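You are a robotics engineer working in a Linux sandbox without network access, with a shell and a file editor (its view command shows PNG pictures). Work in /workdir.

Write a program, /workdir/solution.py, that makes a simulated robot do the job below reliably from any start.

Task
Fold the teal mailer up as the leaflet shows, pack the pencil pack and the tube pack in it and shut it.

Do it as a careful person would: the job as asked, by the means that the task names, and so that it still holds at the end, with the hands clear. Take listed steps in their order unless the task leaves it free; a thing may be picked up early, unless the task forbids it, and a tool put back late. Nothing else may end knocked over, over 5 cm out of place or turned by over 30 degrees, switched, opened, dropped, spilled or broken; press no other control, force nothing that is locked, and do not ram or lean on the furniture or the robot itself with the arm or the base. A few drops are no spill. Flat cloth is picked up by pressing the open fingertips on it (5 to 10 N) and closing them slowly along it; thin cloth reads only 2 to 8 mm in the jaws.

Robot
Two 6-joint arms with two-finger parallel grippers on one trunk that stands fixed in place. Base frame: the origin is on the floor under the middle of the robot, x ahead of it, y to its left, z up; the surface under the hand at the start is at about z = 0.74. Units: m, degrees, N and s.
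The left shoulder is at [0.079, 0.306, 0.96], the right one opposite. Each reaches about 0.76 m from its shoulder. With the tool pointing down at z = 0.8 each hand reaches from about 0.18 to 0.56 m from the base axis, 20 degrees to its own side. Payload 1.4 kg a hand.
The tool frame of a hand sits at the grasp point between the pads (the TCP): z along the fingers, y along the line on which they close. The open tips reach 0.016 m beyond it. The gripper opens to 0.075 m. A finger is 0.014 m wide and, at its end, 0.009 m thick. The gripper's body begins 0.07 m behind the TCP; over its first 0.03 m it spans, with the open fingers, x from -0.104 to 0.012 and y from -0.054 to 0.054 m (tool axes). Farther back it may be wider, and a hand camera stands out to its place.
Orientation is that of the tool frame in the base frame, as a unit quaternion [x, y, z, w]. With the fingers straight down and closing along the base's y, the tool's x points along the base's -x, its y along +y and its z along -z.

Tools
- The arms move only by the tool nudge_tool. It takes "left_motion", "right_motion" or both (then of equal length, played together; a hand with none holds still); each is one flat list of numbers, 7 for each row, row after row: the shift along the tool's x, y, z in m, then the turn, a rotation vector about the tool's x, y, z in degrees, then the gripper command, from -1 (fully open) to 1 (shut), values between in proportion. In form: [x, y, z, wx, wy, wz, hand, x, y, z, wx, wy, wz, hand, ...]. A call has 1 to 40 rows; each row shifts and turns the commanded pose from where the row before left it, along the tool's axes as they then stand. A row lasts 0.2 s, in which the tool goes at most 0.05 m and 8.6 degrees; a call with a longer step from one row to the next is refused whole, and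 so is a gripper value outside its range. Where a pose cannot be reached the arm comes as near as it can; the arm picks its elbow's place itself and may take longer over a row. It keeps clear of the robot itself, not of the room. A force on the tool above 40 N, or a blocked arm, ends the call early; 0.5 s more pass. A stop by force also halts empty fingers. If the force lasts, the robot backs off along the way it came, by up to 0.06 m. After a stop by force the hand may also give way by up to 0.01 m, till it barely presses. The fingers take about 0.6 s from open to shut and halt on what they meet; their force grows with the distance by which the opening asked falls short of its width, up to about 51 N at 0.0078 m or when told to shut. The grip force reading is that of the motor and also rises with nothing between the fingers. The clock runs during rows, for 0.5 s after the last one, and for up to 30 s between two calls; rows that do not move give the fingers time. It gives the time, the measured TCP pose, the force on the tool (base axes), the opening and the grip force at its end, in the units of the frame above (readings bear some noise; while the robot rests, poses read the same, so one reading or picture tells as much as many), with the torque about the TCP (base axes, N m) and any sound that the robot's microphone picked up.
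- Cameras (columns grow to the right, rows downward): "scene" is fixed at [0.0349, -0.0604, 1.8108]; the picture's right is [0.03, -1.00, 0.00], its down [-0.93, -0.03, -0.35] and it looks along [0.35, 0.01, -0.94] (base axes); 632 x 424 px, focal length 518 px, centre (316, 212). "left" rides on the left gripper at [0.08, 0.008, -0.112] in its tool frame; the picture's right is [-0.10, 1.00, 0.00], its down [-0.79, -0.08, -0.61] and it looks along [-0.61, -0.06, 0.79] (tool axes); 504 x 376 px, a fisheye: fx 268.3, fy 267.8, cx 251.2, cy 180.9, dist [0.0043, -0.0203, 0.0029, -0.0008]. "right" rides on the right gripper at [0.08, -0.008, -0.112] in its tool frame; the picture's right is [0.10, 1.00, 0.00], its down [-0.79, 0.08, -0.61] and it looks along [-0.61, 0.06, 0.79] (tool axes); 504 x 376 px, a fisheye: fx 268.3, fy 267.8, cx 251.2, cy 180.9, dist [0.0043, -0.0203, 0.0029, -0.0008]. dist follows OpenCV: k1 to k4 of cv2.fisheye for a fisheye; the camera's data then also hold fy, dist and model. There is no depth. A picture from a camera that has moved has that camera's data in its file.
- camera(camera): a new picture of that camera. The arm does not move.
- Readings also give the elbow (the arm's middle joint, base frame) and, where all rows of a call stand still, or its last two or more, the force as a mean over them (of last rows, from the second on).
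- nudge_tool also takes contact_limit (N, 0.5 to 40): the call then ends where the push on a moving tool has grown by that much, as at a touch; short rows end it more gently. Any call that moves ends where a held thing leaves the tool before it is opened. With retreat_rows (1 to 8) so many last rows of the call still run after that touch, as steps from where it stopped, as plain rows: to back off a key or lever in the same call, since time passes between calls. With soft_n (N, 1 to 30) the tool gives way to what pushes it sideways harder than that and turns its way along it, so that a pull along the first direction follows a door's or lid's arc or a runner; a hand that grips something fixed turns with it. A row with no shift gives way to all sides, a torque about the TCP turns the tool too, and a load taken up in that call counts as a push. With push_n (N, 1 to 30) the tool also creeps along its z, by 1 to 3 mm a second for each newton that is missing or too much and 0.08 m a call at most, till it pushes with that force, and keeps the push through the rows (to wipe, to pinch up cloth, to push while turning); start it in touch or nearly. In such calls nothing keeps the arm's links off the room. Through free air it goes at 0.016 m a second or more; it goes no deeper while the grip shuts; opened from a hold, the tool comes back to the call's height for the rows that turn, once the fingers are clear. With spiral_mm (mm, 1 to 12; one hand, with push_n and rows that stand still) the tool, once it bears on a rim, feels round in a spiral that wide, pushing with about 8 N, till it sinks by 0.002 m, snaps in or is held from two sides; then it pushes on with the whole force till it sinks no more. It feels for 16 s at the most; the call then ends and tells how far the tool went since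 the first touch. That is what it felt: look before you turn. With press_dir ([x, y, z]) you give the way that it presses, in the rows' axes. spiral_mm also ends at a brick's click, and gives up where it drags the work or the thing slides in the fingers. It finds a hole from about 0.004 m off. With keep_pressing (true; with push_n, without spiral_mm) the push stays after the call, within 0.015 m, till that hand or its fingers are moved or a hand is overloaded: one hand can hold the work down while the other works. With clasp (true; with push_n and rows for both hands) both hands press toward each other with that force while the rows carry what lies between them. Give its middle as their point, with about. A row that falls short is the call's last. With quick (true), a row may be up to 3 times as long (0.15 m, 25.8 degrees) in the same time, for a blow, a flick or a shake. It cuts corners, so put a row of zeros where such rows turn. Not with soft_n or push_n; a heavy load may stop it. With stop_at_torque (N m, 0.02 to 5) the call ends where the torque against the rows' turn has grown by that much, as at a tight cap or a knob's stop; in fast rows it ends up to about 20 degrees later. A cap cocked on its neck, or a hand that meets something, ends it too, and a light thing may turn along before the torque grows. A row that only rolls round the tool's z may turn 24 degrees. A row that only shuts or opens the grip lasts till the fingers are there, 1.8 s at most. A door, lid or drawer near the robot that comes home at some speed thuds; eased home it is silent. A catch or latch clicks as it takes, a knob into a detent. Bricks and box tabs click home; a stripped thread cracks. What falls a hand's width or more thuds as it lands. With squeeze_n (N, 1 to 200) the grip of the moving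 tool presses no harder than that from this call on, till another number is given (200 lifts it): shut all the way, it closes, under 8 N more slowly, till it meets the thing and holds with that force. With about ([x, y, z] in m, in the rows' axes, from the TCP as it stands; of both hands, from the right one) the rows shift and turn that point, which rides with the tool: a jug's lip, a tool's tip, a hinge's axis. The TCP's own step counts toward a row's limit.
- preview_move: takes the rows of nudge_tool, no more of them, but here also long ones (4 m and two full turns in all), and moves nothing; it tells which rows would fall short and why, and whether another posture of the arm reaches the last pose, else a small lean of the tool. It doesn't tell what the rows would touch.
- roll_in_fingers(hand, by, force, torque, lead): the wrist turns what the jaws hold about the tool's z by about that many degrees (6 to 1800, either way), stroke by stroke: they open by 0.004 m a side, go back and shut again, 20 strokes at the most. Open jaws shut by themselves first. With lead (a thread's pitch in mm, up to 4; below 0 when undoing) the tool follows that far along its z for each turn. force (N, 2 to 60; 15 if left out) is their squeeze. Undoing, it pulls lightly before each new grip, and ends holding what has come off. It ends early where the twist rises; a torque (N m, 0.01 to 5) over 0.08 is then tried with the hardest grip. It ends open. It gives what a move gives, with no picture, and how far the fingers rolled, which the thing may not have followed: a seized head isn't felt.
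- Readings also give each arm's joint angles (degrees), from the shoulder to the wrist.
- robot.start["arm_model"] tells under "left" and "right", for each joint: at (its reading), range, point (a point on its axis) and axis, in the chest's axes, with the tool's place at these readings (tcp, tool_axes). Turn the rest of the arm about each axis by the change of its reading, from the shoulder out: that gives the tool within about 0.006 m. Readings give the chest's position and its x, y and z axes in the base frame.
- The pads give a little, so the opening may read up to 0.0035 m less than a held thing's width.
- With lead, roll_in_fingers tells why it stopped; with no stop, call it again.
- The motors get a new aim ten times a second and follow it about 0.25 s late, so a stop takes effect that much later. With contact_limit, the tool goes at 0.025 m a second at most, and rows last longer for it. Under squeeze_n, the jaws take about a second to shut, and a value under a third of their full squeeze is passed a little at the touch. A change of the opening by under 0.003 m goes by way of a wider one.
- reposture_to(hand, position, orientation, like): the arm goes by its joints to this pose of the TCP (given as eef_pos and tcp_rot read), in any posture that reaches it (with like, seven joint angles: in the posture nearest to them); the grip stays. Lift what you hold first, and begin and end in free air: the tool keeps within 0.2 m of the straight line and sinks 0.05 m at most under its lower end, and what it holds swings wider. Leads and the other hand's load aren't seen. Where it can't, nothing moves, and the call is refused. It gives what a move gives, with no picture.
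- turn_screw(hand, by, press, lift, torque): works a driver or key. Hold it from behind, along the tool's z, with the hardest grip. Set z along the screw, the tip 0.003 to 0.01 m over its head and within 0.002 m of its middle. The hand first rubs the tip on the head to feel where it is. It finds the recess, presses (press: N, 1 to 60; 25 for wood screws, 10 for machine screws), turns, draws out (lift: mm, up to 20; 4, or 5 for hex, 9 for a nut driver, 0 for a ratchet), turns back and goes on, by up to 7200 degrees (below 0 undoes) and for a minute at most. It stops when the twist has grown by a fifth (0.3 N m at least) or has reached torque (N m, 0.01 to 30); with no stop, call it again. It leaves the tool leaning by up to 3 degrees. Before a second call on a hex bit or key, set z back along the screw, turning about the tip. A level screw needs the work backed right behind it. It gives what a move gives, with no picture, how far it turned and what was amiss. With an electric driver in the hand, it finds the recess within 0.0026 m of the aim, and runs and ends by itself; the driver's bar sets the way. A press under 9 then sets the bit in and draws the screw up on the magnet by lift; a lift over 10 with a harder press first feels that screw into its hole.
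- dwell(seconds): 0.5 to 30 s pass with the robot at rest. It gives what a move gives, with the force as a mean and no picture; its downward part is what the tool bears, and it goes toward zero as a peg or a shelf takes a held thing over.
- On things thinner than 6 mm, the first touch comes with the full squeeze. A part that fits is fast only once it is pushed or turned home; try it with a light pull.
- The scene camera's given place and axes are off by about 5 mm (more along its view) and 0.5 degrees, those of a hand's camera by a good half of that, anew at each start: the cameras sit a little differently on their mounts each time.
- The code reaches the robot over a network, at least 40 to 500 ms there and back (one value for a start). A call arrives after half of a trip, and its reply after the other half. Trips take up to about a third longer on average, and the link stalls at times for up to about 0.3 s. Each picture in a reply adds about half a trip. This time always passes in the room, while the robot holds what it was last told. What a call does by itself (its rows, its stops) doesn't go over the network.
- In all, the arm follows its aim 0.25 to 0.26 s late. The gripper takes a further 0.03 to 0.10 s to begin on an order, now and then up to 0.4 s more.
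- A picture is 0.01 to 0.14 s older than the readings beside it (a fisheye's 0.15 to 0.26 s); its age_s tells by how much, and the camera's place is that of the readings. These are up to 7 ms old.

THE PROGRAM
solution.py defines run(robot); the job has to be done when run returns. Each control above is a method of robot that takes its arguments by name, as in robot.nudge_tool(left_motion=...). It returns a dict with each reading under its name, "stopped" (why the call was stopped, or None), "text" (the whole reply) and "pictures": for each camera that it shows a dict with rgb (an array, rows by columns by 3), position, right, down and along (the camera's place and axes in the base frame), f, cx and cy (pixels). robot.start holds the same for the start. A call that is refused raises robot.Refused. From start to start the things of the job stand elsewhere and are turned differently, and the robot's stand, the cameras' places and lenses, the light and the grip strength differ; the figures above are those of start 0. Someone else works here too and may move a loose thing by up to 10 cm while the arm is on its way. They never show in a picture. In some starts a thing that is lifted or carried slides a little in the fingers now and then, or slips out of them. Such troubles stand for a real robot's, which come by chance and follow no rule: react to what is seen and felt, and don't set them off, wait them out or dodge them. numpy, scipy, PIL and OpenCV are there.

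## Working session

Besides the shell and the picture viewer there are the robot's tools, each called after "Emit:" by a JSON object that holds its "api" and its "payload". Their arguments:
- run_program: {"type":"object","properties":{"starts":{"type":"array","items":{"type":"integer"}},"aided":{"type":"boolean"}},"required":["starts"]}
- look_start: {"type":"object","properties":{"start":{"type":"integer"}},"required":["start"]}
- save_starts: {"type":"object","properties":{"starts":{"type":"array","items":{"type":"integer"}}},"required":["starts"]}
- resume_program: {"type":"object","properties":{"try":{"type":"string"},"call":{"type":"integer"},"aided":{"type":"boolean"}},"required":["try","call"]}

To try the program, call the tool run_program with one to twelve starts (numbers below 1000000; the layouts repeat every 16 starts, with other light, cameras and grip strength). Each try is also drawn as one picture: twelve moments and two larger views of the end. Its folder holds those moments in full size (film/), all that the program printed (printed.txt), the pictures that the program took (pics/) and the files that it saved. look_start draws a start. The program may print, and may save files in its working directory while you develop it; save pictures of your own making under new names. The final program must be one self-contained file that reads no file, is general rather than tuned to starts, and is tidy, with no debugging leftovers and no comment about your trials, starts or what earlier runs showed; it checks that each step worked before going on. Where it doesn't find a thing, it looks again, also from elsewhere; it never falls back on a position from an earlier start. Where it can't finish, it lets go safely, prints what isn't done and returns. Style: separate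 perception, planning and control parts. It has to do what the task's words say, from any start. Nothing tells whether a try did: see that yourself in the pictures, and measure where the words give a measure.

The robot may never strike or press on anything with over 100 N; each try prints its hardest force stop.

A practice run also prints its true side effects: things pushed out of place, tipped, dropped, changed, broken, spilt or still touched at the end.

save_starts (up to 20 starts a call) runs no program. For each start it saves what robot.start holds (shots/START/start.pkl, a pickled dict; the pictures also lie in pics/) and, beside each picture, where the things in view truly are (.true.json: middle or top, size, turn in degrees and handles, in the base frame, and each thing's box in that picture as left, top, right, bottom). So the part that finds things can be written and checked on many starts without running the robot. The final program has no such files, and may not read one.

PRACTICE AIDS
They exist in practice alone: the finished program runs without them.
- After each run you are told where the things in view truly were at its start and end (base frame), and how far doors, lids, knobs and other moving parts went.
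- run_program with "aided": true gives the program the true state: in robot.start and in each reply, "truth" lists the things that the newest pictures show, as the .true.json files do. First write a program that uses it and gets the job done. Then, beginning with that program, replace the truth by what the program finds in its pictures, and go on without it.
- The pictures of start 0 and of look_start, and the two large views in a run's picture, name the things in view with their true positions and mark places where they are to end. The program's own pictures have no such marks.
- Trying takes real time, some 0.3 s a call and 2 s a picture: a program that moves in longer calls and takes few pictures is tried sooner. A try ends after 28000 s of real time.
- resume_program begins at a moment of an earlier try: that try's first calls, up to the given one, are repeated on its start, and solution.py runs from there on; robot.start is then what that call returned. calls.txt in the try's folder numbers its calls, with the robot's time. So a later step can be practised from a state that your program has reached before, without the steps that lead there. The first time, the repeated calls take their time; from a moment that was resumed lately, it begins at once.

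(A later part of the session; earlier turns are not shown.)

```bash
cd /workdir; cat src/c_control.py; cat src/e_job.py
```

```text
from b4_plans import *
# ======================================================================================
# Control
# ======================================================================================


def need(condition, otherwise):
    if not condition:
        raise Setback(otherwise)


class Arm:
    """What one arm was told and what it read, and how both differ from where the tool truly is."""

    def __init__(self, hand, belief, reply):
        self.hand, self.belief, self.kinematics = hand, belief, KINEMATICS[hand]
        self.local, self.drift = np.zeros(6), np.zeros(6)
        self.take(reply)
        self.restart(self.width)

    def take(self, reply):
        self.read = pose(reply[self.hand + "_eef_pos"], Rotation.from_quat(reply[self.hand + "_tcp_rot"]).as_matrix())
        q = self.kinematics.solve(self.read)
        self.q = np.radians(np.delete(reply[self.hand + "_joint angles"], 2)) if q is None else q
        self.width = reply[self.hand + "_gripper_width"]
        self.force = np.array(reply[self.hand + "_force"])

    def restart(self, opening):
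        self.told, self.way = self.read, Way(self.pose, opening)

    @property
    def offsets(self):
        return self.belief.x[Belief.JOINTS[self.hand]]

    @property
    def pose(self):
        return nudged(self.kinematics.forward(self.q + self.offsets), self.local)

    def joints_for(self, T):
        q = self.kinematics.solve(nudged(T, -self.local))
        need(q is not None and (Kinematics.LOW < q - self.offsets).all() and (q - self.offsets < Kinematics.HIGH).all(),
             f"the {self.hand} hand cannot reach {np.round(T[:3, 3], 3)}")
        return q - self.offsets

    def rows(self, ways, shift, degrees, hold):
        """Commanded poses and grips along the ways, led on for the joints' friction and give."""
        path, last = [], self.way
        for way in ways:
            way.opening = last.opening if way.opening is None else way.opening
            count = max(steps(last.T, way.T, shift, degrees), int(np.linalg.norm(way.force - last.force) / 5) + 1)
            path += [last.toward(way, (i + 1) / count) for i in range(count)]
            last = way
        joints = [self.joints_for(way.T) for way in [self.way] + path]
        rows, told = [], self.told
        for way, before, q in zip(path, joints, joints[1:]):
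            self.drift = np.clip(self.drift + (q - before) / np.radians(0.1), -1, 1)
            give = self.kinematics.jacobian(q).T @ way.wrench() / STIFFNESS
            target = self.kinematics.forward(q + SAG + STICTION * self.drift + give)
            count = steps(told, target, 0.049, 8.5)
            grip = float(np.clip(1 - 2 * way.opening / OPEN, -1, 1))
            rows += [(between(told, target, (i + 1) / count), grip) for i in range(count)]
            told = target
        self.way = last
        return rows + rows[-1:] * hold


class Rig:
    """The robot's two arms and three cameras, with what is known about the mailer and the room."""

    def __init__(self, robot):
        self.robot, self.belief, self.room = robot, Belief(), Room()
        self.random, self.clicks = np.random.default_rng(0), 0
        self.arms = {hand: Arm(hand, self.belief, robot.start) for hand in HANDS}
        self.mounts = {hand: find_mount(Picture(robot.start["pictures"][hand]), hand) for hand in HANDS}

    @property
    def M(self):
        return self.belief.place()

    def move(self, hand, ways, shift=0.04, degrees=8, hold=0, **options):
        self.move_together({hand: ways}, shift, degrees, hold, **options)

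    def move_together(self, ways, shift=0.04, degrees=8, hold=0, **options):
        """Move hands along their ways in steps no longer than shift and degrees, then hold for some rows."""
        rows = {hand: self.arms[hand].rows(way if isinstance(way, list) else [way], shift, degrees, hold)
                for hand, way in ways.items()}
        length = max(map(len, rows.values()))
        for first in range(0, length, 40):
            motions, told = {}, {hand: self.arms[hand].told for hand in rows}
            for hand, path in rows.items():
                numbers = motions[hand + "_motion"] = []
                for T, grip in (path + path[-1:] * (length - len(path)))[first:first + 40]:
                    step, told[hand] = inverse(told[hand]) @ T, T
                    numbers += [round(float(n), 6) for n in (*step[:3, 3], *np.degrees(log_rot(step[:3, :3])), grip)]
            try:
                reply = self.robot.nudge_tool(**motions, **options)
            except self.robot.Refused as refusal:
                raise Setback(str(refusal)) from refusal
            for hand in rows:
                self.arms[hand].told = told[hand]
            self._take(reply)

    def wait(self, seconds):
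        self._take(self.robot.dwell(seconds=seconds))

    def _take(self, reply):
        trouble = reply["stopped"]
        self.clicks += "click" in str(reply.get("heard"))
        for hand, arm in self.arms.items():
            arm.take(reply)
            short = [reply[key] for key in reply if key.startswith(hand) and "out of reach" in key]
            if reply["stopped"] or short:
                arm.restart(arm.way.opening)
                trouble = trouble or f"the {hand} hand fell short: {short[0]}"
        need(not trouble, trouble)

    def route(self, hand, goal, but=None):
        arm = self.arms[hand]
        goal.opening = arm.way.opening if goal.opening is None else goal.opening
        return route(hand, arm.way, goal, np.vstack([self.belief.points(), self.room.points(but)]), self.arms[OTHER[hand]].pose)

    def go(self, hand, goal, but=None, **options):
        """Move a hand through free air, unless it is there already."""
        way = self.arms[hand].way
        if steps(way.T, goal.T, 0.012, 3) > 1 or way.opening != goal.opening:
            self.move(hand, self.route(hand, goal, but), **options)

    def view(self, camera):
        picture = Picture(self.robot.camera(camera=camera)["pictures"][camera])
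        arms = {hand: (arm.q, arm.width) for hand, arm in self.arms.items()}
        return View(picture, arms, *((camera, self.mounts[camera]) if camera in HANDS else ()))

    def sighting(self, view):
        return Sighting(self.belief, view, self.room.leaflet)

    def learn(self, view):
        """Update the belief from a view, if it shows the mailer; the arms' ways keep meaning the poses they are in."""
        fit = track(self.belief, view, self.room.leaflet, self.random)
        if fit.sound:
            before = {hand: arm.pose for hand, arm in self.arms.items()}
            self.belief.x, self.belief.P = fit.x, fit.P
            if view.hand:
                self.arms[view.hand].local = fit.x[Belief.LOCAL].copy()
            for hand, arm in self.arms.items():
                arm.way.T = arm.pose @ inverse(before[hand]) @ arm.way.T
        return fit.sound

    def look(self, camera):
        self.belief.disturb(2 * MM, 1)
        return self.learn(self.view(camera))

    def expect(self, spread, angles):
        for name, degrees in angles.items():
            self.belief.expect_angle(name, degrees, spread)

    def approach(self, hand, ways_at, **options):
        """Go to the ways that belong to the mailer's place and look from there; follow if it lies elsewhere."""
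        for _ in range(3):
            first, *further = ways_at(self.M)
            self.move(hand, self.route(hand, first) + further, **options)
            need(self.look(hand), f"the {hand} hand's camera does not find the mailer")
            if steps(self.arms[hand].way.T, ways_at(self.M)[-1].T, 0.018, 9) == 1:
                return self.M
        raise Setback("the mailer does not keep still")

    def let_go(self, hand, opening=0.03, back=0.08, up=0.0):
        """Take the force off, open the jaws and draw back along the fingers."""
        arm = self.arms[hand]
        here = Way(arm.pose, arm.way.opening)
        options = [backed(Way(here.T, opening), back * t, up * t + 0.04 * rise) for t in (1, 0.6, 0.3) for rise in (0, 1)]
        away = next((way for way in options if comfort(hand, way) > 3), Way(here.T, opening))
        self.move(hand, [here] + [Way(here.T, opening) for _ in range(3)] + [away], shift=0.02, squeeze_n=200)

    def retire(self, *hands, spot=()):
        """Bring free hands to their perches."""
        goals = {hand: perch(hand, *spot) for hand in hands or HANDS}
        ways = {hand: self.route(hand, goal) for hand, goal in goals.items() if steps(self.arms[hand].way.T, goal.T, 0.03, 8) > 1}
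        if ways:
            self.move_together(ways, squeeze_n=200)
from d_skills import *
# ======================================================================================
# The job
# ======================================================================================


class Job:
    """The steps in their order. Each one looks at how things stand, so it can be begun again after a setback."""

    ATTEMPTS = 5

    def __init__(self, robot):
        self.rig = rig = Rig(robot)
        self.flaps, self.sides, self.packs, self.lid = Flaps(rig), Sides(rig), Packs(rig), Lid(rig)
        self.stations, self.holding, self.doubled, self.latched, self.packed = None, False, set(), set(), []
        self.done = 0

    def steps(self):
        return [("find the things", self.find_things),
                ("stand the front wall", self.front_wall),
                ("stand the back wall", self.back_wall),
                ("fold the first side wall", lambda: self.side_wall(-self.stations.side)),
                ("fold the second side wall", lambda: self.side_wall(self.stations.side)),
                ("click the side walls home", self.latch),
                *((f"put the {pack.name} in", lambda pack=pack: self.put_in(pack)) for pack in PACKS),
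                ("shut the lid", self.shut)]

    def run(self):
        steps_ = self.steps()
        while self.done < len(steps_) and self.attempt(*steps_[self.done]):
            self.done += 1
        self.withdraw()
        if self.done < len(steps_):
            print("Not done: " + "; ".join(name for name, _ in steps_[self.done:]))

    def attempt(self, name, step):
        for attempt in range(self.ATTEMPTS):
            try:
                if attempt:
                    self.withdraw()
                    self.rig.belief.disturb(0.02, 8)
                    self.survey()
                step()
                return True
            except Setback as setback:
                print(f"Setback while trying to {name}: {setback}")
        return False

    def withdraw(self):
        """Let go of everything and bring both hands to their perches, as far as they can get there."""
        rig, self.holding = self.rig, False
        for hand, arm in rig.arms.items():
            arm.way = Way(arm.pose, arm.way.opening)
            if arm.pose[2, 3] < TABLE + 0.21:
                with contextlib.suppress(Setback):
                    rig.let_go(hand, min(arm.width + 0.024, OPEN), 0.07, 0.02)
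        for hand in HANDS * 2:
            with contextlib.suppress(Setback):
                rig.retire(hand)

    def survey(self):
        """Look at the mailer with the hands out of the way."""
        for spot in PERCHES:
            self.rig.retire(spot=spot)
            if any([self.rig.look(hand) for hand in HANDS]):
                return
        raise Setback("the mailer is not to be seen")

    def find_things(self):
        rig, belief = self.rig, self.rig.belief
        for spot in PERCHES:
            rig.retire(spot=spot)
            views = [rig.view(camera) for camera in ("scene", *HANDS)]
            found = sorted(((*locate_mailer(rig.sighting(view)), view) for view in views), key=lambda option: -option[1])
            if found[0][1] > 0.35:
                break
        belief.expect_place(found[0][0], 0.02, 5)
        rig.room.chart([rig.sighting(found[0][2])])
        views = [view for _, _, view in found if rig.learn(view)]
        need(views, "the mailer is not to be seen")
        rig.room.leaflet = np.zeros((0, 2))
        rig.room.chart([rig.sighting(view) for view in views])
        for pack in PACKS:
            with contextlib.suppress(Setback):
                self.find(pack, views)

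    def find(self, pack, views=()):
        """Where a pack lies on the table, looking from one place after another."""
        rig = self.rig
        for spot in [None] * bool(views) + PERCHES:
            if pack in rig.room.packs:
                return rig.room.packs[pack]
            if spot is not None:
                rig.retire(spot=spot)
                views = [rig.view(camera) for camera in ("scene", *HANDS)]
            P, quality = max((find_pack(rig.sighting(view), pack, TABLE) for view in views), key=lambda option: option[1])
            if quality > 0.6:
                rig.room.packs[pack] = P
        need(pack in rig.room.packs, f"the {pack.name} is not to be seen")
        return rig.room.packs[pack]

    def park(self, pack, area):
        rig = self.rig

        def plan(P):
            places, points = parking_places(pack, P, area, rig.room), np.vstack([rig.belief.points(), rig.room.points(pack)])
            return plan_transfer(pack, P, places, points, 0.07) or plan_transfer(pack, P, places, points, 0.07, True)

        self.packs.move(pack, self.find(pack), plan)

    def clear_the_way(self, hop):
        """Set aside the packs that the mailer would run into; tells whether there were any."""
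        room = self.rig.room
        area = working_area(self.rig.M, hop.path, self.stations, room)
        blocking = [pack for pack, P in room.packs.items() if distance_to(area, pack, P) < 0.02]
        for pack in blocking:
            self.park(pack, area)
        return bool(blocking)

    def bring(self, station, shift=0.035, degrees=9):
        """Carry the mailer to a station, with its front wall up far enough to be taken from above."""
        rig = self.rig
        for _ in range(6):
            if self.stations and rig.belief.angle("front") >= Handle.STANDING:
                distance, angle = apart(rig.M, getattr(self.stations, station))
                if distance < shift and angle < degrees:
                    return
            choices = [self.stations] if self.stations else [Stations(rig.room, side) for side in (1, -1)]
            goals = [getattr(stations, station) for stations in choices]
            hop, goal = Porter(rig.belief, rig.room).plan(rig.M, goals)
            self.stations = next(stations for stations, option in zip(choices, goals) if option is goal)
            if station == "front":
                self.clear_the_way(hop)
            rig.retire(OTHER[(hop.pinch or hop.handle).hand])
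            self.flaps.hop(hop)
        raise Setback("the mailer does not get to its working place")

    def front_wall(self):
        if self.rig.belief.angle("front") < 64:
            self.bring("front")
            self.rig.retire(HAND_AT[-self.stations.side])
            self.flaps.crease_front(self.stations)
            need(self.rig.look(HAND_AT[-self.stations.side]) or self.rig.look("scene"), "the mailer is not to be seen")
        need(self.rig.belief.angle("front") >= 64, "the front wall does not stay up")

    def back_wall(self):
        if self.rig.belief.angle("back") < 74:
            self.bring("back")
            self.flaps.crease_back(self.stations.side)
            self.survey()
        need(self.rig.belief.angle("back") >= 74, "the back wall does not stay up")

    def side_wall(self, side):
        rig, sides, first = self.rig, self.sides, -side not in self.doubled
        if not self.holding:
            self.bring("sides", 0.025, 6)
            rig.retire(HAND_AT[side])
            sides.hold_front(-side, 58, 9, 25, 10) if first else sides.hold_wall(-side)
        clicks = rig.clicks
        if rig.belief.angle("outer" + TAG[side]) < 25:
            for wall in ("front", "back"):
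                sides.turn_ear(side, wall)
            if first:
                sides.stand_back_wall(side)
        sides.roll_wall(side)
        self.doubled.add(side)
        if first:
            sides.stay_on_wall(side)
        elif rig.clicks > clicks:
            self.latched.add(side)
        self.holding = first
        for hand in (HAND_AT[-side],) if first else HANDS:
            rig.let_go(hand)

    def latch(self):
        for side in (1, -1):
            self.rig.retire(HAND_AT[-side])
            if self.sides.press_ridge(side):
                self.latched.add(side)

    def put_in(self, pack):
        rig = self.rig

        def plan(P):
            points = np.vstack([rig.belief.points(), rig.room.leaflet_points()])
            return plan_transfer(pack, P, [rig.M @ pose(pack.berth)], points, 0.07)

        for _ in range(3):
            P = self.find(pack)
            if plan(P):
                hand = self.packs.move(pack, P, plan)
                return
            self.park(pack, rig.belief.points()[:, :2])
        raise Setback(f"the {pack.name} cannot be brought into the mailer")

    def shut(self):
        rig, lid = self.rig, self.lid
        if rig.belief.angle("lid") < 83:
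            rig.retire("right")
            self.sides.hold_front(-1, 38, 22, 20, 8)
            hold = inverse(rig.M) @ rig.arms["left"].way.T
            rig.move("left", [Way(rig.M @ hold), Way(self.stations.lid @ hold)], 0.012, 4)
            rig.move("left", Way(self.stations.lid @ hold, force=-8 * UP))
            rig.belief.expect_place(self.stations.lid, 4 * MM, 2)
            lid.stand()
            rig.let_go("left")
            lid.turn_wing(LEFT_WING)
            rig.let_go("right", 0.024, 0.11)
            lid.turn_wing(RIGHT_WING)
            lid.leave_wing(RIGHT_WING)
            lid.lower()
            self.survey()
        need(rig.belief.angle("lid") >= 83, "the lid does not stay shut")


def run(robot):
    Job(robot).run()
```

```bash
cd /workdir; cat src/d_skills.py; cat dev/lab.py dev/viz.py dev/build.py
```

```text
from c_control import *


class Flaps:
    """Pinching up, clamping and bending the flaps of the blank, and carrying it by them."""

    def __init__(self, rig):
        self.rig = rig

    def pinch(self, handle):
        """One finger holds the flap's root down while the other tips its edge up."""
        rig, hand, arm = self.rig, handle.hand, self.rig.arms[handle.hand]
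        M = rig.approach(hand, lambda M: [handle.pinching(M, handle.root, w) for w in (60, 22)], squeeze_n=200)
        rig.move(hand, handle.pinching(M, handle.root, 10), shift=0.004)
        x = handle.root - 0.7 * (handle.where(M, arm.pose, handle.HEEL)[0] - handle.root)
        rig.move(hand, handle.pinching(M, x, 3, press=1), shift=0.002)
        rig.move(hand, handle.pinching(M, handle.where(M, arm.pose, handle.HEEL)[0], 2, press=handle.PRESS))
        rig.expect(20, {handle.name: 15})
        x, w = handle.where(M, arm.pose, handle.HEEL)
        rig.move(hand, handle.pinching(M, x, w, 0, handle.PRESS, handle.HEEL + 2.5, handle.length - 5), hold=4, squeeze_n=12)
        heel = -(arm.width / 2 + FINGER) / MM
        x, w = handle.where(M, arm.pose, heel)
        rig.move(hand, [handle.pinching(M, x, w, t, handle.PRESS, heel, handle.length - 6) for t in np.arange(1, 7) / 6], degrees=4.5)
        heel = -(arm.width / 2 + FINGER) / MM
        x, w = handle.where(M, arm.pose, heel)
        rig.move(hand, handle.pinching(M, x, w, 1, handle.PRESS / 2, heel), hold=2, squeeze_n=200)
        rig.move(hand, [handle.pinching(M, x, w, t, 0, heel) for w, t in ((3, 1), (25, 0.85), (70, 0.1))], shift=0.02)
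        rig.belief.disturb(3 * MM, 2)

    def clamp(self, handle, standing, depth=DEPTH):
        """Close the jaws on a lifted flap; gives the angle at which they hold it."""
        rig, hand = self.rig, handle.hand

        def entry(M):
            return handle.entry(M, max(rig.belief.angle(handle.name), 20), depth, standing)

        ways = entry(rig.approach(hand, lambda M: entry(M)["near"], squeeze_n=200))
        need(rig.belief.angle(handle.name) > (28 if standing else 13), f"the {handle.name} flap lies too low to be clamped")
        rig.expect(20, {handle.name: 45})
        rig.move(hand, ways["astride"], shift=0.012 if standing else 0.008)
        rig.move(hand, ways["close"], *((0.012, 8, 3) if standing else (0.005, 3, 2)))
        self.check_clamp(handle)
        return 88 if standing else 62

    def check_clamp(self, handle):
        need(0.7 * MM < self.rig.arms[handle.hand].width < 5.5 * MM, f"the {handle.name} flap is not in the jaws")

    def bend(self, handle, M, start, end, depth=DEPTH):
        angles = np.linspace(start, end, int(abs(end - start) / 8) + 2)[1:]
        self.rig.move(handle.hand, [handle.held(M, a, depth, press=1 + 3 * (a > 125)) for a in angles], degrees=7)

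    def carry(self, handle, path, angle, depth=DEPTH):
        self.rig.belief.expect_place(path[len(path) // 2], 0.06, 25)
        self.rig.move(handle.hand, [handle.held(M, angle, depth, up=2) for M in path], 0.03, 7)
        self.check_clamp(handle)
        self.rig.belief.expect_place(path[-1], 7 * MM, 3.5)

    def release(self, handle, M, angle, rest, depth=DEPTH):
        """Ease the flap back toward its rest as far as the arm can follow, and let it go."""
        rig, hand = self.rig, handle.hand
        eased = next((a for a in np.arange(max(rest + 8, 45), angle, 5)
                      if least_comfort(hand, [handle.held(M, a, d) for d in (depth, -30)]) > 8), angle)
        self.bend(handle, M, angle, eased, depth)
        rig.move(hand, handle.held(M, eased, depth, 30), hold=2)
        rig.move(hand, next((way for way in (handle.held(M, eased, d, 30) for d in (-30, -15)) if comfort(hand, way) > 3),
                            handle.held(M, eased, -5, 30)), shift=0.02)
        rig.expect(8, {handle.name: rest})
        rig.belief.disturb((eased - rest) * 0.3 * MM, 2)

    def hop(self, hop):
        rig, handle = self.rig, hop.handle
        if hop.pinch:
            self.pinch(hop.pinch)
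            if hop.pinch.hand != handle.hand:
                rig.retire(hop.pinch.hand)
        before = rig.belief.angle(handle.name) * (not hop.pinch)
        angle = self.clamp(handle, hop.standing)
        M, shape = rig.M, apply(inverse(rig.M), rig.belief.points())
        if hop.angle != angle:
            self.bend(handle, M, angle, hop.angle)
        path = slide(M, hop.path[-1], shape, rig.room)
        self.carry(handle, path, hop.angle)
        self.release(handle, path[-1], hop.angle, max(before, rest_angle(hop.angle)))

    def crease_front(self, stations):
        """Bend the front wall far over, so that it stays up, and bring the blank to the next station."""
        rig, side = self.rig, stations.side
        handle, depth = Handle("front", HAND_AT[side], -side, -30 * side), 15
        angle = self.clamp(handle, True, depth)
        M = rig.M
        rig.expect(20, {"front": 70})
        self.bend(handle, M, angle, 154, depth)
        self.bend(handle, M, 154, 88, depth)
        path = slide(M, stations.back, apply(inverse(M), rig.belief.points()), rig.room)
        self.carry(handle, path, 88, depth)
        self.release(handle, path[-1], 88, 78, depth)
        rig.expect(3, {"front ear+": -2, "front ear-": -2})

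    def crease_back(self, side):
        """With the floor held down, pull the back wall up by the tuck and push it far over by the lid."""
        rig, hand, holder = self.rig, HAND_AT[side], HAND_AT[-side]
        if rig.belief.angle("tuck") < 18:
            margin, handle = Porter(rig.belief, rig.room).pinch("tuck", rig.M)
            need(margin > 2, "the tuck flap is out of reach")
            self.pinch(handle)
        M = rig.approach(holder, lambda M: [floor_hold(M, side, up) for up in (90, 40)])
        rig.move(holder, floor_hold(M, side, 2, 1), shift=0.008)
        rig.move(holder, floor_hold(M, side, 0, 20))
        rig.expect(8, {"front": min(rig.belief.angle("front"), 70)})
        self.clamp(Handle("tuck", hand, side, 0, -10), False)
        handle = Handle("back", hand, side, 0, -10)
        ways = back_wall_ways(rig.M, handle)
        rig.expect(25, {"back": 45, "lid": -15, "tuck": 20})
        rig.move(hand, ways["pull"] + ways["lower"])
        self.check_clamp(handle)
        rig.move(hand, ways["open"], hold=2)
        rig.move(hand, ways["slide"], shift=0.015)
        rig.move(hand, ways["clamp"], hold=3)
        self.check_clamp(handle)
        rig.expect(20, {"back ear+": -25, "back ear-": -25})
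        rig.move(hand, ways["fold"], shift=0.015)
        for way in ways["crease"]:
            rig.move(hand, way, hold=1)
        rig.move(hand, ways["stand"], shift=0.015)
        rig.move(hand, ways["free"], hold=2)
        rig.move_together({hand: ways["leave"], holder: [floor_hold(M, side, up) for up in (0, 30, 100)]}, shift=0.02)
        rig.expect(6, {"back": 86, "lid": -42, "tuck": 11})
        rig.expect(12, {"back ear+": -40, "back ear-": -40})
        rig.belief.disturb(4 * MM, 2)


class Sides:
    """Turning the ears in and rolling the side walls over them."""

    def __init__(self, rig):
        self.rig = rig

    def hold_front(self, side, u, w, lean, press):
        rig, hand = self.rig, HAND_AT[side]
        M = rig.approach(hand, lambda M: [front_hold(M, side, u, 85, lean, 35, rig.belief.angle("front"))], squeeze_n=200)
        rig.move(hand, [front_hold(M, side, u, 45, lean, 35, rig.belief.angle("front")), front_hold(M, side, u, w, lean, 35)], shift=0.015)
        rig.move(hand, front_hold(M, side, u, w, lean), hold=3)
        need(0.7 * MM < rig.arms[hand].width < 5.5 * MM, "the front wall is not in the jaws")
        rig.move(hand, front_hold(M, side, u, w, lean, press=press))
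        rig.expect(3, {"front": 89})
        rig.belief.disturb(3 * MM, 2)

    def hold_wall(self, side):
        rig, hand = self.rig, HAND_AT[side]
        M = rig.approach(hand, lambda M: [wall_hold(M, side, 30, 65)], squeeze_n=200)
        rig.move(hand, wall_hold(M, side, 30), shift=0.015)
        self.stay_on_wall(side)

    def stay_on_wall(self, side):
        rig, hand = self.rig, HAND_AT[side]
        rig.move(hand, wall_hold(rig.M, side, 7), hold=3, squeeze_n=200)
        rig.move(hand, wall_hold(rig.M, side, 7, press=10))

    def turn_ear(self, side, wall):
        rig, hand, name = self.rig, HAND_AT[side], wall + " ear" + TAG[side]
        for attempt in range(4):
            M = rig.approach(hand, lambda M: ear_ways(M, side, wall)["above"])
            if rig.belief.angle(name) > (80 if attempt < 2 else 70):
                return
            ways = ear_ways(M, side, wall)
            rig.expect(35, {name: 65})
            for part, shift in (("behind", 0.015), ("hook", 0.012), ("sweep", 0.010), ("leave", 0.015)):
                rig.move(hand, ways[part], shift)
            rig.expect(5, {n: rig.belief.angle(n) for n in ("back", "lid")})
        raise Setback(f"the {name} does not stay turned in")

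    def stand_back_wall(self, side):
        """Take the back ear and set its wall square."""
        rig, hand = self.rig, HAND_AT[side]
        M = rig.approach(hand, lambda M: [ear_grip(M, side, rig.belief.angle("back"), 34, 45)])
        wall = rig.belief.angle("back")
        rig.move(hand, [ear_grip(M, side, wall, 34), ear_grip(M, side, wall, 0)], shift=0.012, hold=2)
        rig.move(hand, ear_grip(M, side, 93, 0, press=3), degrees=3)
        rig.move(hand, [ear_grip(M, side, 90, 0), ear_grip(M, side, 90, 30)], hold=2)
        rig.move(hand, ear_grip(M, side, 90, 30, 45), shift=0.02)
        rig.expect(3, {"back": 87})

    def roll_wall(self, side):
        """The holder tips the box so that a fingertip gets under the side flap, which is then rolled over the ears."""
        rig, hand, holder = self.rig, HAND_AT[side], HAND_AT[-side]
        creases = [name + TAG[side] for name in ("outer", "top", "inner")]
        M = rig.approach(hand, lambda M: [side_tip(M, side, 240, 60)])
        hold, curl = inverse(M) @ rig.arms[holder].way.T, rig.belief.angle(creases[2])
        rig.move(hand, side_tip(M, side, 228, 14), shift=0.015)
        rig.move(holder, [Way(M @ hold), Way(tilted(M, side, 9) @ hold)], degrees=3)
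        rig.move(hand, [side_tip(M, side, 196, 15), side_tip(M, side, 190, 22)], shift=0.012)
        rig.move(holder, [Way(M @ hold), Way(M @ hold, force=-10 * UP)], degrees=3)
        rig.expect(30, dict.fromkeys(creases, 45))
        ways = [side_way(M, side, key, curl) for key in SIDE_KEYS]
        rig.move(hand, ways[:5], 0.012, 4)
        rig.move(hand, ways[5:-2], 0.012, 4)
        rig.move(hand, Way(ways[-2].T, 0), 0.012, 4, 5, squeeze_n=22)
        rig.move(hand, Way(ways[-1].T, 0, -3 * UP), degrees=3, hold=3, squeeze_n=8)
        need(6 * MM < rig.arms[hand].width < 13 * MM, "the side wall is not doubled up in the jaws")
        rig.expect(1.5, {creases[0]: 90})
        rig.expect(4, {creases[1]: 76, creases[2]: 103})
        rig.expect(2, {wall + " ear" + TAG[side]: 90 for wall in ("front", "back")})
        rig.belief.disturb(3 * MM, 2)

    def press_ridge(self, side):
        """Press on a side wall till its tab clicks into the floor; tells whether it did."""
        rig, hand, clicks = self.rig, HAND_AT[side], self.rig.clicks
        M = rig.approach(hand, lambda M: [ridge_way(M, side, 105)])
        rig.move(hand, ridge_way(M, side, 66), shift=0.015)
        for press in (6, 13, 19):
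            rig.move(hand, ridge_way(M, side, 62, press))
            if rig.clicks > clicks:
                break
        rig.move(hand, [ridge_way(M, side, 64), ridge_way(M, side, 105)], shift=0.015)
        return rig.clicks > clicks


class Packs:
    """Finding the packs and moving them."""

    def __init__(self, rig):
        self.rig = rig

    def spot(self, pack, view, base=TABLE, near=None, radius=0.15):
        P, quality = find_pack(self.rig.sighting(view), pack, base, near, radius)
        return P if quality > 0.55 else None

    def move(self, pack, P, plan, opening=0.07):
        """Take a pack lying at P and set it down as planned; the plan is made again after a close look."""
        rig = self.rig
        for _ in range(3):
            transfer = plan(P)
            need(transfer, f"the {pack.name} cannot be gripped where it lies")
            hand, arm = transfer.hand, rig.arms[transfer.hand]
            rig.retire(OTHER[hand])
            rig.go(hand, Way(shifted(P @ transfer.pick, UP * 0.075), opening), squeeze_n=200)
            expected, P = P, self.spot(pack, rig.view(hand), P[2, 3], P[:3, 3])
            if P is None:
                rig.room.packs.pop(pack, None)
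                raise Setback(f"the {pack.name} is no longer there")
            P = P @ pose(R=turn(UP, 180 * (apart(P, expected)[1] > 90)))
            rig.room.packs[pack] = P
            if apart(P, expected)[0] < 0.025 and apart(P, expected)[1] < 10:
                break
        else:
            raise Setback(f"the {pack.name} does not keep still")
        pick = P @ transfer.pick
        rig.move(hand, [Way(shifted(pick, UP * 0.03), opening), Way(shifted(pick, -UP * 0.006), force=-3 * UP)], shift=0.012)
        sunk = np.clip(arm.pose[2, 3] - pick[2, 3] + 0.006, -0.008, 0.004)
        pick = shifted(pick, UP * sunk)
        rig.move(hand, Way(pick))
        del rig.room.packs[pack]
        rig.move(hand, Way(pick, 0), hold=6, squeeze_n=25)
        self.check_grip(pack, hand)
        rig.move(hand, Way(shifted(pick, UP * 0.08)), shift=0.02)
        rig.move(hand, rig.route(hand, Way(shifted(transfer.place, UP * 0.075))), shift=0.03)
        self.check_grip(pack, hand)
        rig.move(hand, [Way(shifted(transfer.place, UP * 0.012)), Way(transfer.place, force=-3 * UP)], shift=0.012)
        self.check_grip(pack, hand)
        here, slack = arm.pose, pack.size[1] + 0.009
        rig.move(hand, [Way(here), Way(here, slack)], hold=2, squeeze_n=200)
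        rig.move(hand, Way(shifted(here, UP * 0.075)), shift=0.02)
        Q = here @ inverse(transfer.grip)
        rig.room.packs[pack] = pose([*Q[:2, 3], (transfer.place @ inverse(transfer.grip))[2, 3]], turn(UP, yaw_of(Q)))
        return hand

    def check_grip(self, pack, hand):
        need(abs(self.rig.arms[hand].width - pack.size[1] + 2 * MM) < 6 * MM, f"the {pack.name} is not in the jaws")


class Lid:
    """Standing the lid up, turning its wings and tuck flap in, and lowering it."""

    def __init__(self, rig):
        self.rig = rig

    def stand(self):
        rig = self.rig

        def ways(M):
            return raise_lid_ways(M, rig.belief.angle("back") + rig.belief.angle("lid"))

        way = ways(rig.approach("right", lambda M: [backed(ways(M)["astride"][0], 0.11)], squeeze_n=200))
        rig.expect(20, {"lid": -25})
        rig.move("right", way["astride"], shift=0.015)
        rig.move("right", way["raise"], 0.010, 5)
        rig.move("right", way["clamp"], hold=3)
        need(0.7 * MM < rig.arms["right"].width < 5.5 * MM, "the lid is not in the jaws")
        rig.move("right", way["hold"])
        rig.expect(3, {"back": 90, "lid": -1})
        rig.expect(6, {"tuck": 6})

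    def turn_wing(self, wing):
        rig, hand = self.rig, wing.hand
        ways = wing.ways(rig.approach(hand, lambda M: wing.ways(M)["above"]))
        rig.expect(35, {wing.name: 60})
        rig.move(hand, ways["behind"], shift=0.02)
        rig.move(hand, ways["turn"], shift=0.008)
        rig.move(hand, ways["roll"], shift=0.008)
        rig.move(hand, ways["clamp"], shift=0.008, hold=3)
        need(2.6 * MM < rig.arms[hand].width < 8 * MM, f"the {hand} wing is not folded against the lid")
        rig.move(hand, ways["hold"])
        rig.expect(2, {wing.name: 172})
        rig.belief.disturb(3 * MM, 2)

    def leave_wing(self, wing):
        self.rig.move(wing.hand, wing.ways(self.rig.M)["leave"], shift=0.012)
        self.rig.expect(10, {wing.name: 96})

    def lower(self):
        """The left hand turns the lid while the right one keeps the tuck flap bent, till it is inside the front wall."""
        rig = self.rig
        M = rig.approach("right", lambda M: [backed(tuck_way(M, 0, -15, 4), 0, 0.035)])
        rig.expect(35, {"tuck": 50})
        rig.move("right", tuck_way(M, 0, -15, 4), shift=0.02)
        rig.move("right", [tuck_way(M, 0, *key) for key in TUCK_KEYS], shift=0.008)
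        rig.expect(35, {"lid": 30})
        for keys in STEER_KEYS:
            rig.move_together(dict(zip(HANDS, map(list, zip(*(steer_ways(M, *key) for key in keys))))), shift=0.02)

        def clamp(opening=0, p=LEFT_WING.clamp, force=(0, 0, 0)):
            return LEFT_WING.on_lid(M, p, 71, opening, force)

        rig.move_together({"left": clamp(force=(0, 0, 2)), "right": [tuck_way(M, 71, 100, -22, 28, 0), tuck_way(M, 71, 100, -22, 22, 0, 12),
                                                                   at(M, (0, -64, 120), aim(35, -15, 0))]}, shift=0.012)
        rig.move("right", [lid_top(M, -30, 112), lid_top(M, -32, 93, 2)], shift=0.008)
        rig.move("left", [clamp(8), clamp(8), clamp(12, (75, 68, 0)), clamp(12, (125, 95, -4))], shift=0.01)
        rig.expect(10, {LEFT_WING.name: 100})
        self.press_down(M)

    def press_down(self, M):
        rig = self.rig
        rig.move("right", [lid_top(M, -34, 80, 3), lid_top(M, -36, 65, 5)], shift=0.006)
        rig.move("right", lid_top(M, -36, 62, 7), shift=0.003)
        rig.move("right", [lid_top(M, -36, w) for w in (66, 80, 130)], shift=0.008)
        rig.expect(20, {"lid": 80})
        rig.expect(8, {"tuck": 88})
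        rig.belief.disturb(8 * MM, 5)
"""dev harness: logs, prints truth"""
import sys,pickle; sys.path.insert(0,'/workdir/dev')
from viz import *
from c_control import *
class Spy:
    def __init__(s,r): s.r=r; s.start=r.start; s.n=0; s.ang={}; s.M=None; s.tilt=0; s.things={}; s.last=r.start; s.log=[]; s.note(r.start); s.Refused=r.Refused
    def note(s,res):
        s.fresh=set()
        for t in res.get('truth',[]):
            n=t['name'].replace('teal mailer ',''); s.things[n]=t
            if n in NAMES: s.ang[NAMES[n]]=t['now']; s.fresh.add(NAMES[n])
            if n=='teal mailer': s.M=table_pose(*t['centre'][:2],t['yaw']); s.tilt=t['tilt']; s.z=t['centre'][2]
        if 'left_eef_pos' in res: s.last=res
    def __getattr__(s,k):
        def call(**kw):
            res=getattr(s.r,k)(**kw); s.n+=1; s.note(res)
            extra={a:b for a,b in res.items() if not a.startswith(('left_','right_','chest','left joints','right joints')) and a not in('taken','time','text','pictures','truth','stopped')}
            if extra: print('   EXTRA',extra)
            if k=='camera': s.log.append(dict(n=s.n,cam=kw['camera'],pic=res['pictures'][kw['camera']],state={k:v for k,v in s.last.items() if k not in('text','pictures','truth')},ang=dict(s.ang),fresh=s.fresh,M=s.M,tilt=s.tilt,things=dict(s.things)))
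            return res
        return call
f0=lambda v:'['+' '.join('%.0f'%x for x in v)+']'
class Lab(Rig):
    def __init__(g,robot,state=None):
        g.spy=Spy(robot)
        if state:
            g.robot,g.belief,g.random=g.spy,Belief(),np.random.default_rng(0); g.arms={h:Arm(h,g.belief,robot.start) for h in HANDS}
        else: super().__init__(g.spy)
        g.views=[]; g.flex=[]; g.cheat=True
        if state:
            d=pickle.load(open(state,'rb')); g.belief.x,g.belief.P,g.mounts=d['x'],d['P'],d['mounts']
            for h,a in g.arms.items(): a.local,a.drift,a.told,a.way=d[h]
            for k,v in d['ang'].items(): g.spy.ang.setdefault(k,v)
            g.spy.n=d['n']; g.spy.M=d['M'] if g.spy.M is None else g.spy.M
    def _take(g,reply):
        if not reply['stopped']:
            for h,a in g.arms.items(): g.flex.append((h,a.told,read_T(reply,h),np.r_[reply[h+'_force'],reply[h+'_ft_torque']],a.drift.copy(),a.way.force.copy()))
        super()._take(reply)
    def mark(g,name):
        pickle.dump(dict(x=g.belief.x,P=g.belief.P,mounts=g.mounts,ang=g.spy.ang,n=g.spy.n,M=g.spy.M,**{h:(a.local,a.drift,a.told,a.way) for h,a in g.arms.items()}),open(name+'.st','wb')); print('MARK',name,g.spy.n)
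    def truth_prior(g):
        g.belief.expect_place(g.spy.M,.001,.6)
        for k,v in g.spy.ang.items(): g.belief.expect_angle(k,v,1.5 if k in g.spy.fresh or abs(v)<1 else 8)
    def look(g,c):
        if g.cheat:
            pic=Picture(g.robot.camera(camera=c)['pictures'][c]); g.truth_prior()
            s=Sighting(g.belief,pic,{h:(a.q,a.width) for h,a in g.arms.items()},*((c,g.mounts[c]) if c in HANDS else ()))
            x,P,o,m=s.fit(g.random); g.accept(s,x,P)
        else: s,o,m=super().look(c)
        print('   look',c,len(m),'%.2f'%(m>.4).mean(),'local',f0(g.belief.x[40:43]*1e3),np.degrees(g.belief.x[43:]).round(1))
        Image.fromarray(overlay(s,g.belief.x,o,m,1.25 if c in HANDS else 1,'%d'%g.spy.n)).save('v%03d.png'%g.spy.n)
        return s,o,m
    def obstacles(g):
        if g.cheat: g.truth_prior()
        return super().obstacles()
    @property
    def M(g): return g.spy.M if g.cheat else g.belief.place()
    def st(g,tag,hands='lr',only=None):
        s=g.spy; M=s.M; out=[]
        for h,a in g.arms.items():
            if h[0] in hands:
                p=a.way.point; now=apply(inverse(M)@a.pose,p); want=apply(inverse(M)@a.way.T,p)
                out.append('|%s%s e%s F%s w%.0f g%.0f'%(h[0].upper(),f0(now*1e3),f0((now-want)*1e3),f0(M[:3,:3].T@a.force),a.width*1e3,s.last[h+'_gripper_force']))
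        ang=' '.join('%s=%.0f%s'%(k,v,'' if k in s.fresh else '*') for k,v in sorted(s.ang.items()) if (abs(v)>1.5 if only is None else any(o in k for o in only)))
        print(s.n,tag,'t%.0f'%s.last['time'],f0([*M[:2,3]*1e3,yaw_of(M)])+('' if not s.tilt else 'tilt%d'%s.tilt),ang,*out)
    def snap(g,c,name=None):
        Image.fromarray(g.robot.camera(camera=c)['pictures'][c]['rgb']).save((name or 's%03d'%g.spy.n)+'.png')
    def save(g): pickle.dump(dict(log=g.spy.log,flex=g.flex,mounts=g.mounts),open('log.pkl','wb'))
def lab(robot,fn,state=None):
    g=Lab(robot,state)
    try: fn(g)
    except Setback as e: print('SETBACK',e); g.st('end')
    finally: g.save()
import sys; sys.path.insert(0,'/workdir/src')
from b_perception import *
from PIL import Image
np.set_printoptions(precision=4,suppress=True,linewidth=200)
def overlay(s,x,o=None,match=None,scale=2,text=''):
    if o is None: o,_=s.outline(x); match=np.ones(len(o.pixels))
    im=s.picture.rgb.copy(); edge=cv2.Canny(s.clear.astype(np.uint8)*255,50,100)>0; im[edge]=(90,90,255)
    im=cv2.resize(im,None,fx=scale,fy=scale,interpolation=cv2.INTER_CUBIC)
    for p,m,c in zip(o.pixels,match,o.crease):
        cv2.circle(im,tuple(int(round(a)) for a in (p+.5)*scale-.5),1,((255,255,0) if not c else (255,255,255)) if m>.4 else (255,0,0),-1)
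    cv2.putText(im,text,(4,14),0,.5,(255,255,0)); return im
def sheet(ims,cols,out):
    h=max(i.shape[0] for i in ims); w=max(i.shape[1] for i in ims); S=np.zeros((h*((len(ims)+cols-1)//cols),w*cols,3),np.uint8)
    for k,i in enumerate(ims): S[k//cols*h:k//cols*h+i.shape[0],k%cols*w:k%cols*w+i.shape[1]]=i
    Image.fromarray(S).save(out)
def read_q(r,h): return np.radians(np.array(r[h+'_joint angles'])[[0,1,3,4,5,6]])
def read_T(r,h): return pose(r[h+'_eef_pos'],Rotation.from_quat(r[h+'_tcp_rot']).as_matrix())
def arms_of(r): return {h:(KINEMATICS[h].solve(read_T(r,h)),r[h+'_gripper_width']) for h in HANDS}
NAMES={'front wall':'front','back wall':'back','lid':'lid','tuck flap':'tuck'}
for a,t in (('right','+'),('left','-')):
    NAMES.update({f'{a} front ear':'front ear'+t,f'{a} back ear':'back ear'+t,f'{a} lid wing':'wing'+t,f'{a} outer wall':'outer'+t,f'{a} wall top':'top'+t,f'{a} inner wall':'inner'+t})
import re,sys
parts=['a_geometry','b_perception','b1_finding','b2_planning','b3_strokes','b4_plans','c_control','d_skills','e_job']
out=''
for p in parts:
    t=re.sub(r'^from \w+ import \*\n','',open(f'/workdir/src/{p}.py').read(),flags=re.M).strip('\n')
    out+=t+'\n\n\n'
out=out.rstrip('\n')+'\n'
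for f in sys.argv[1:] or ['/workdir/dev/program.py']: open(f,'w').write(out)
print(len(out.splitlines()),'lines')
```

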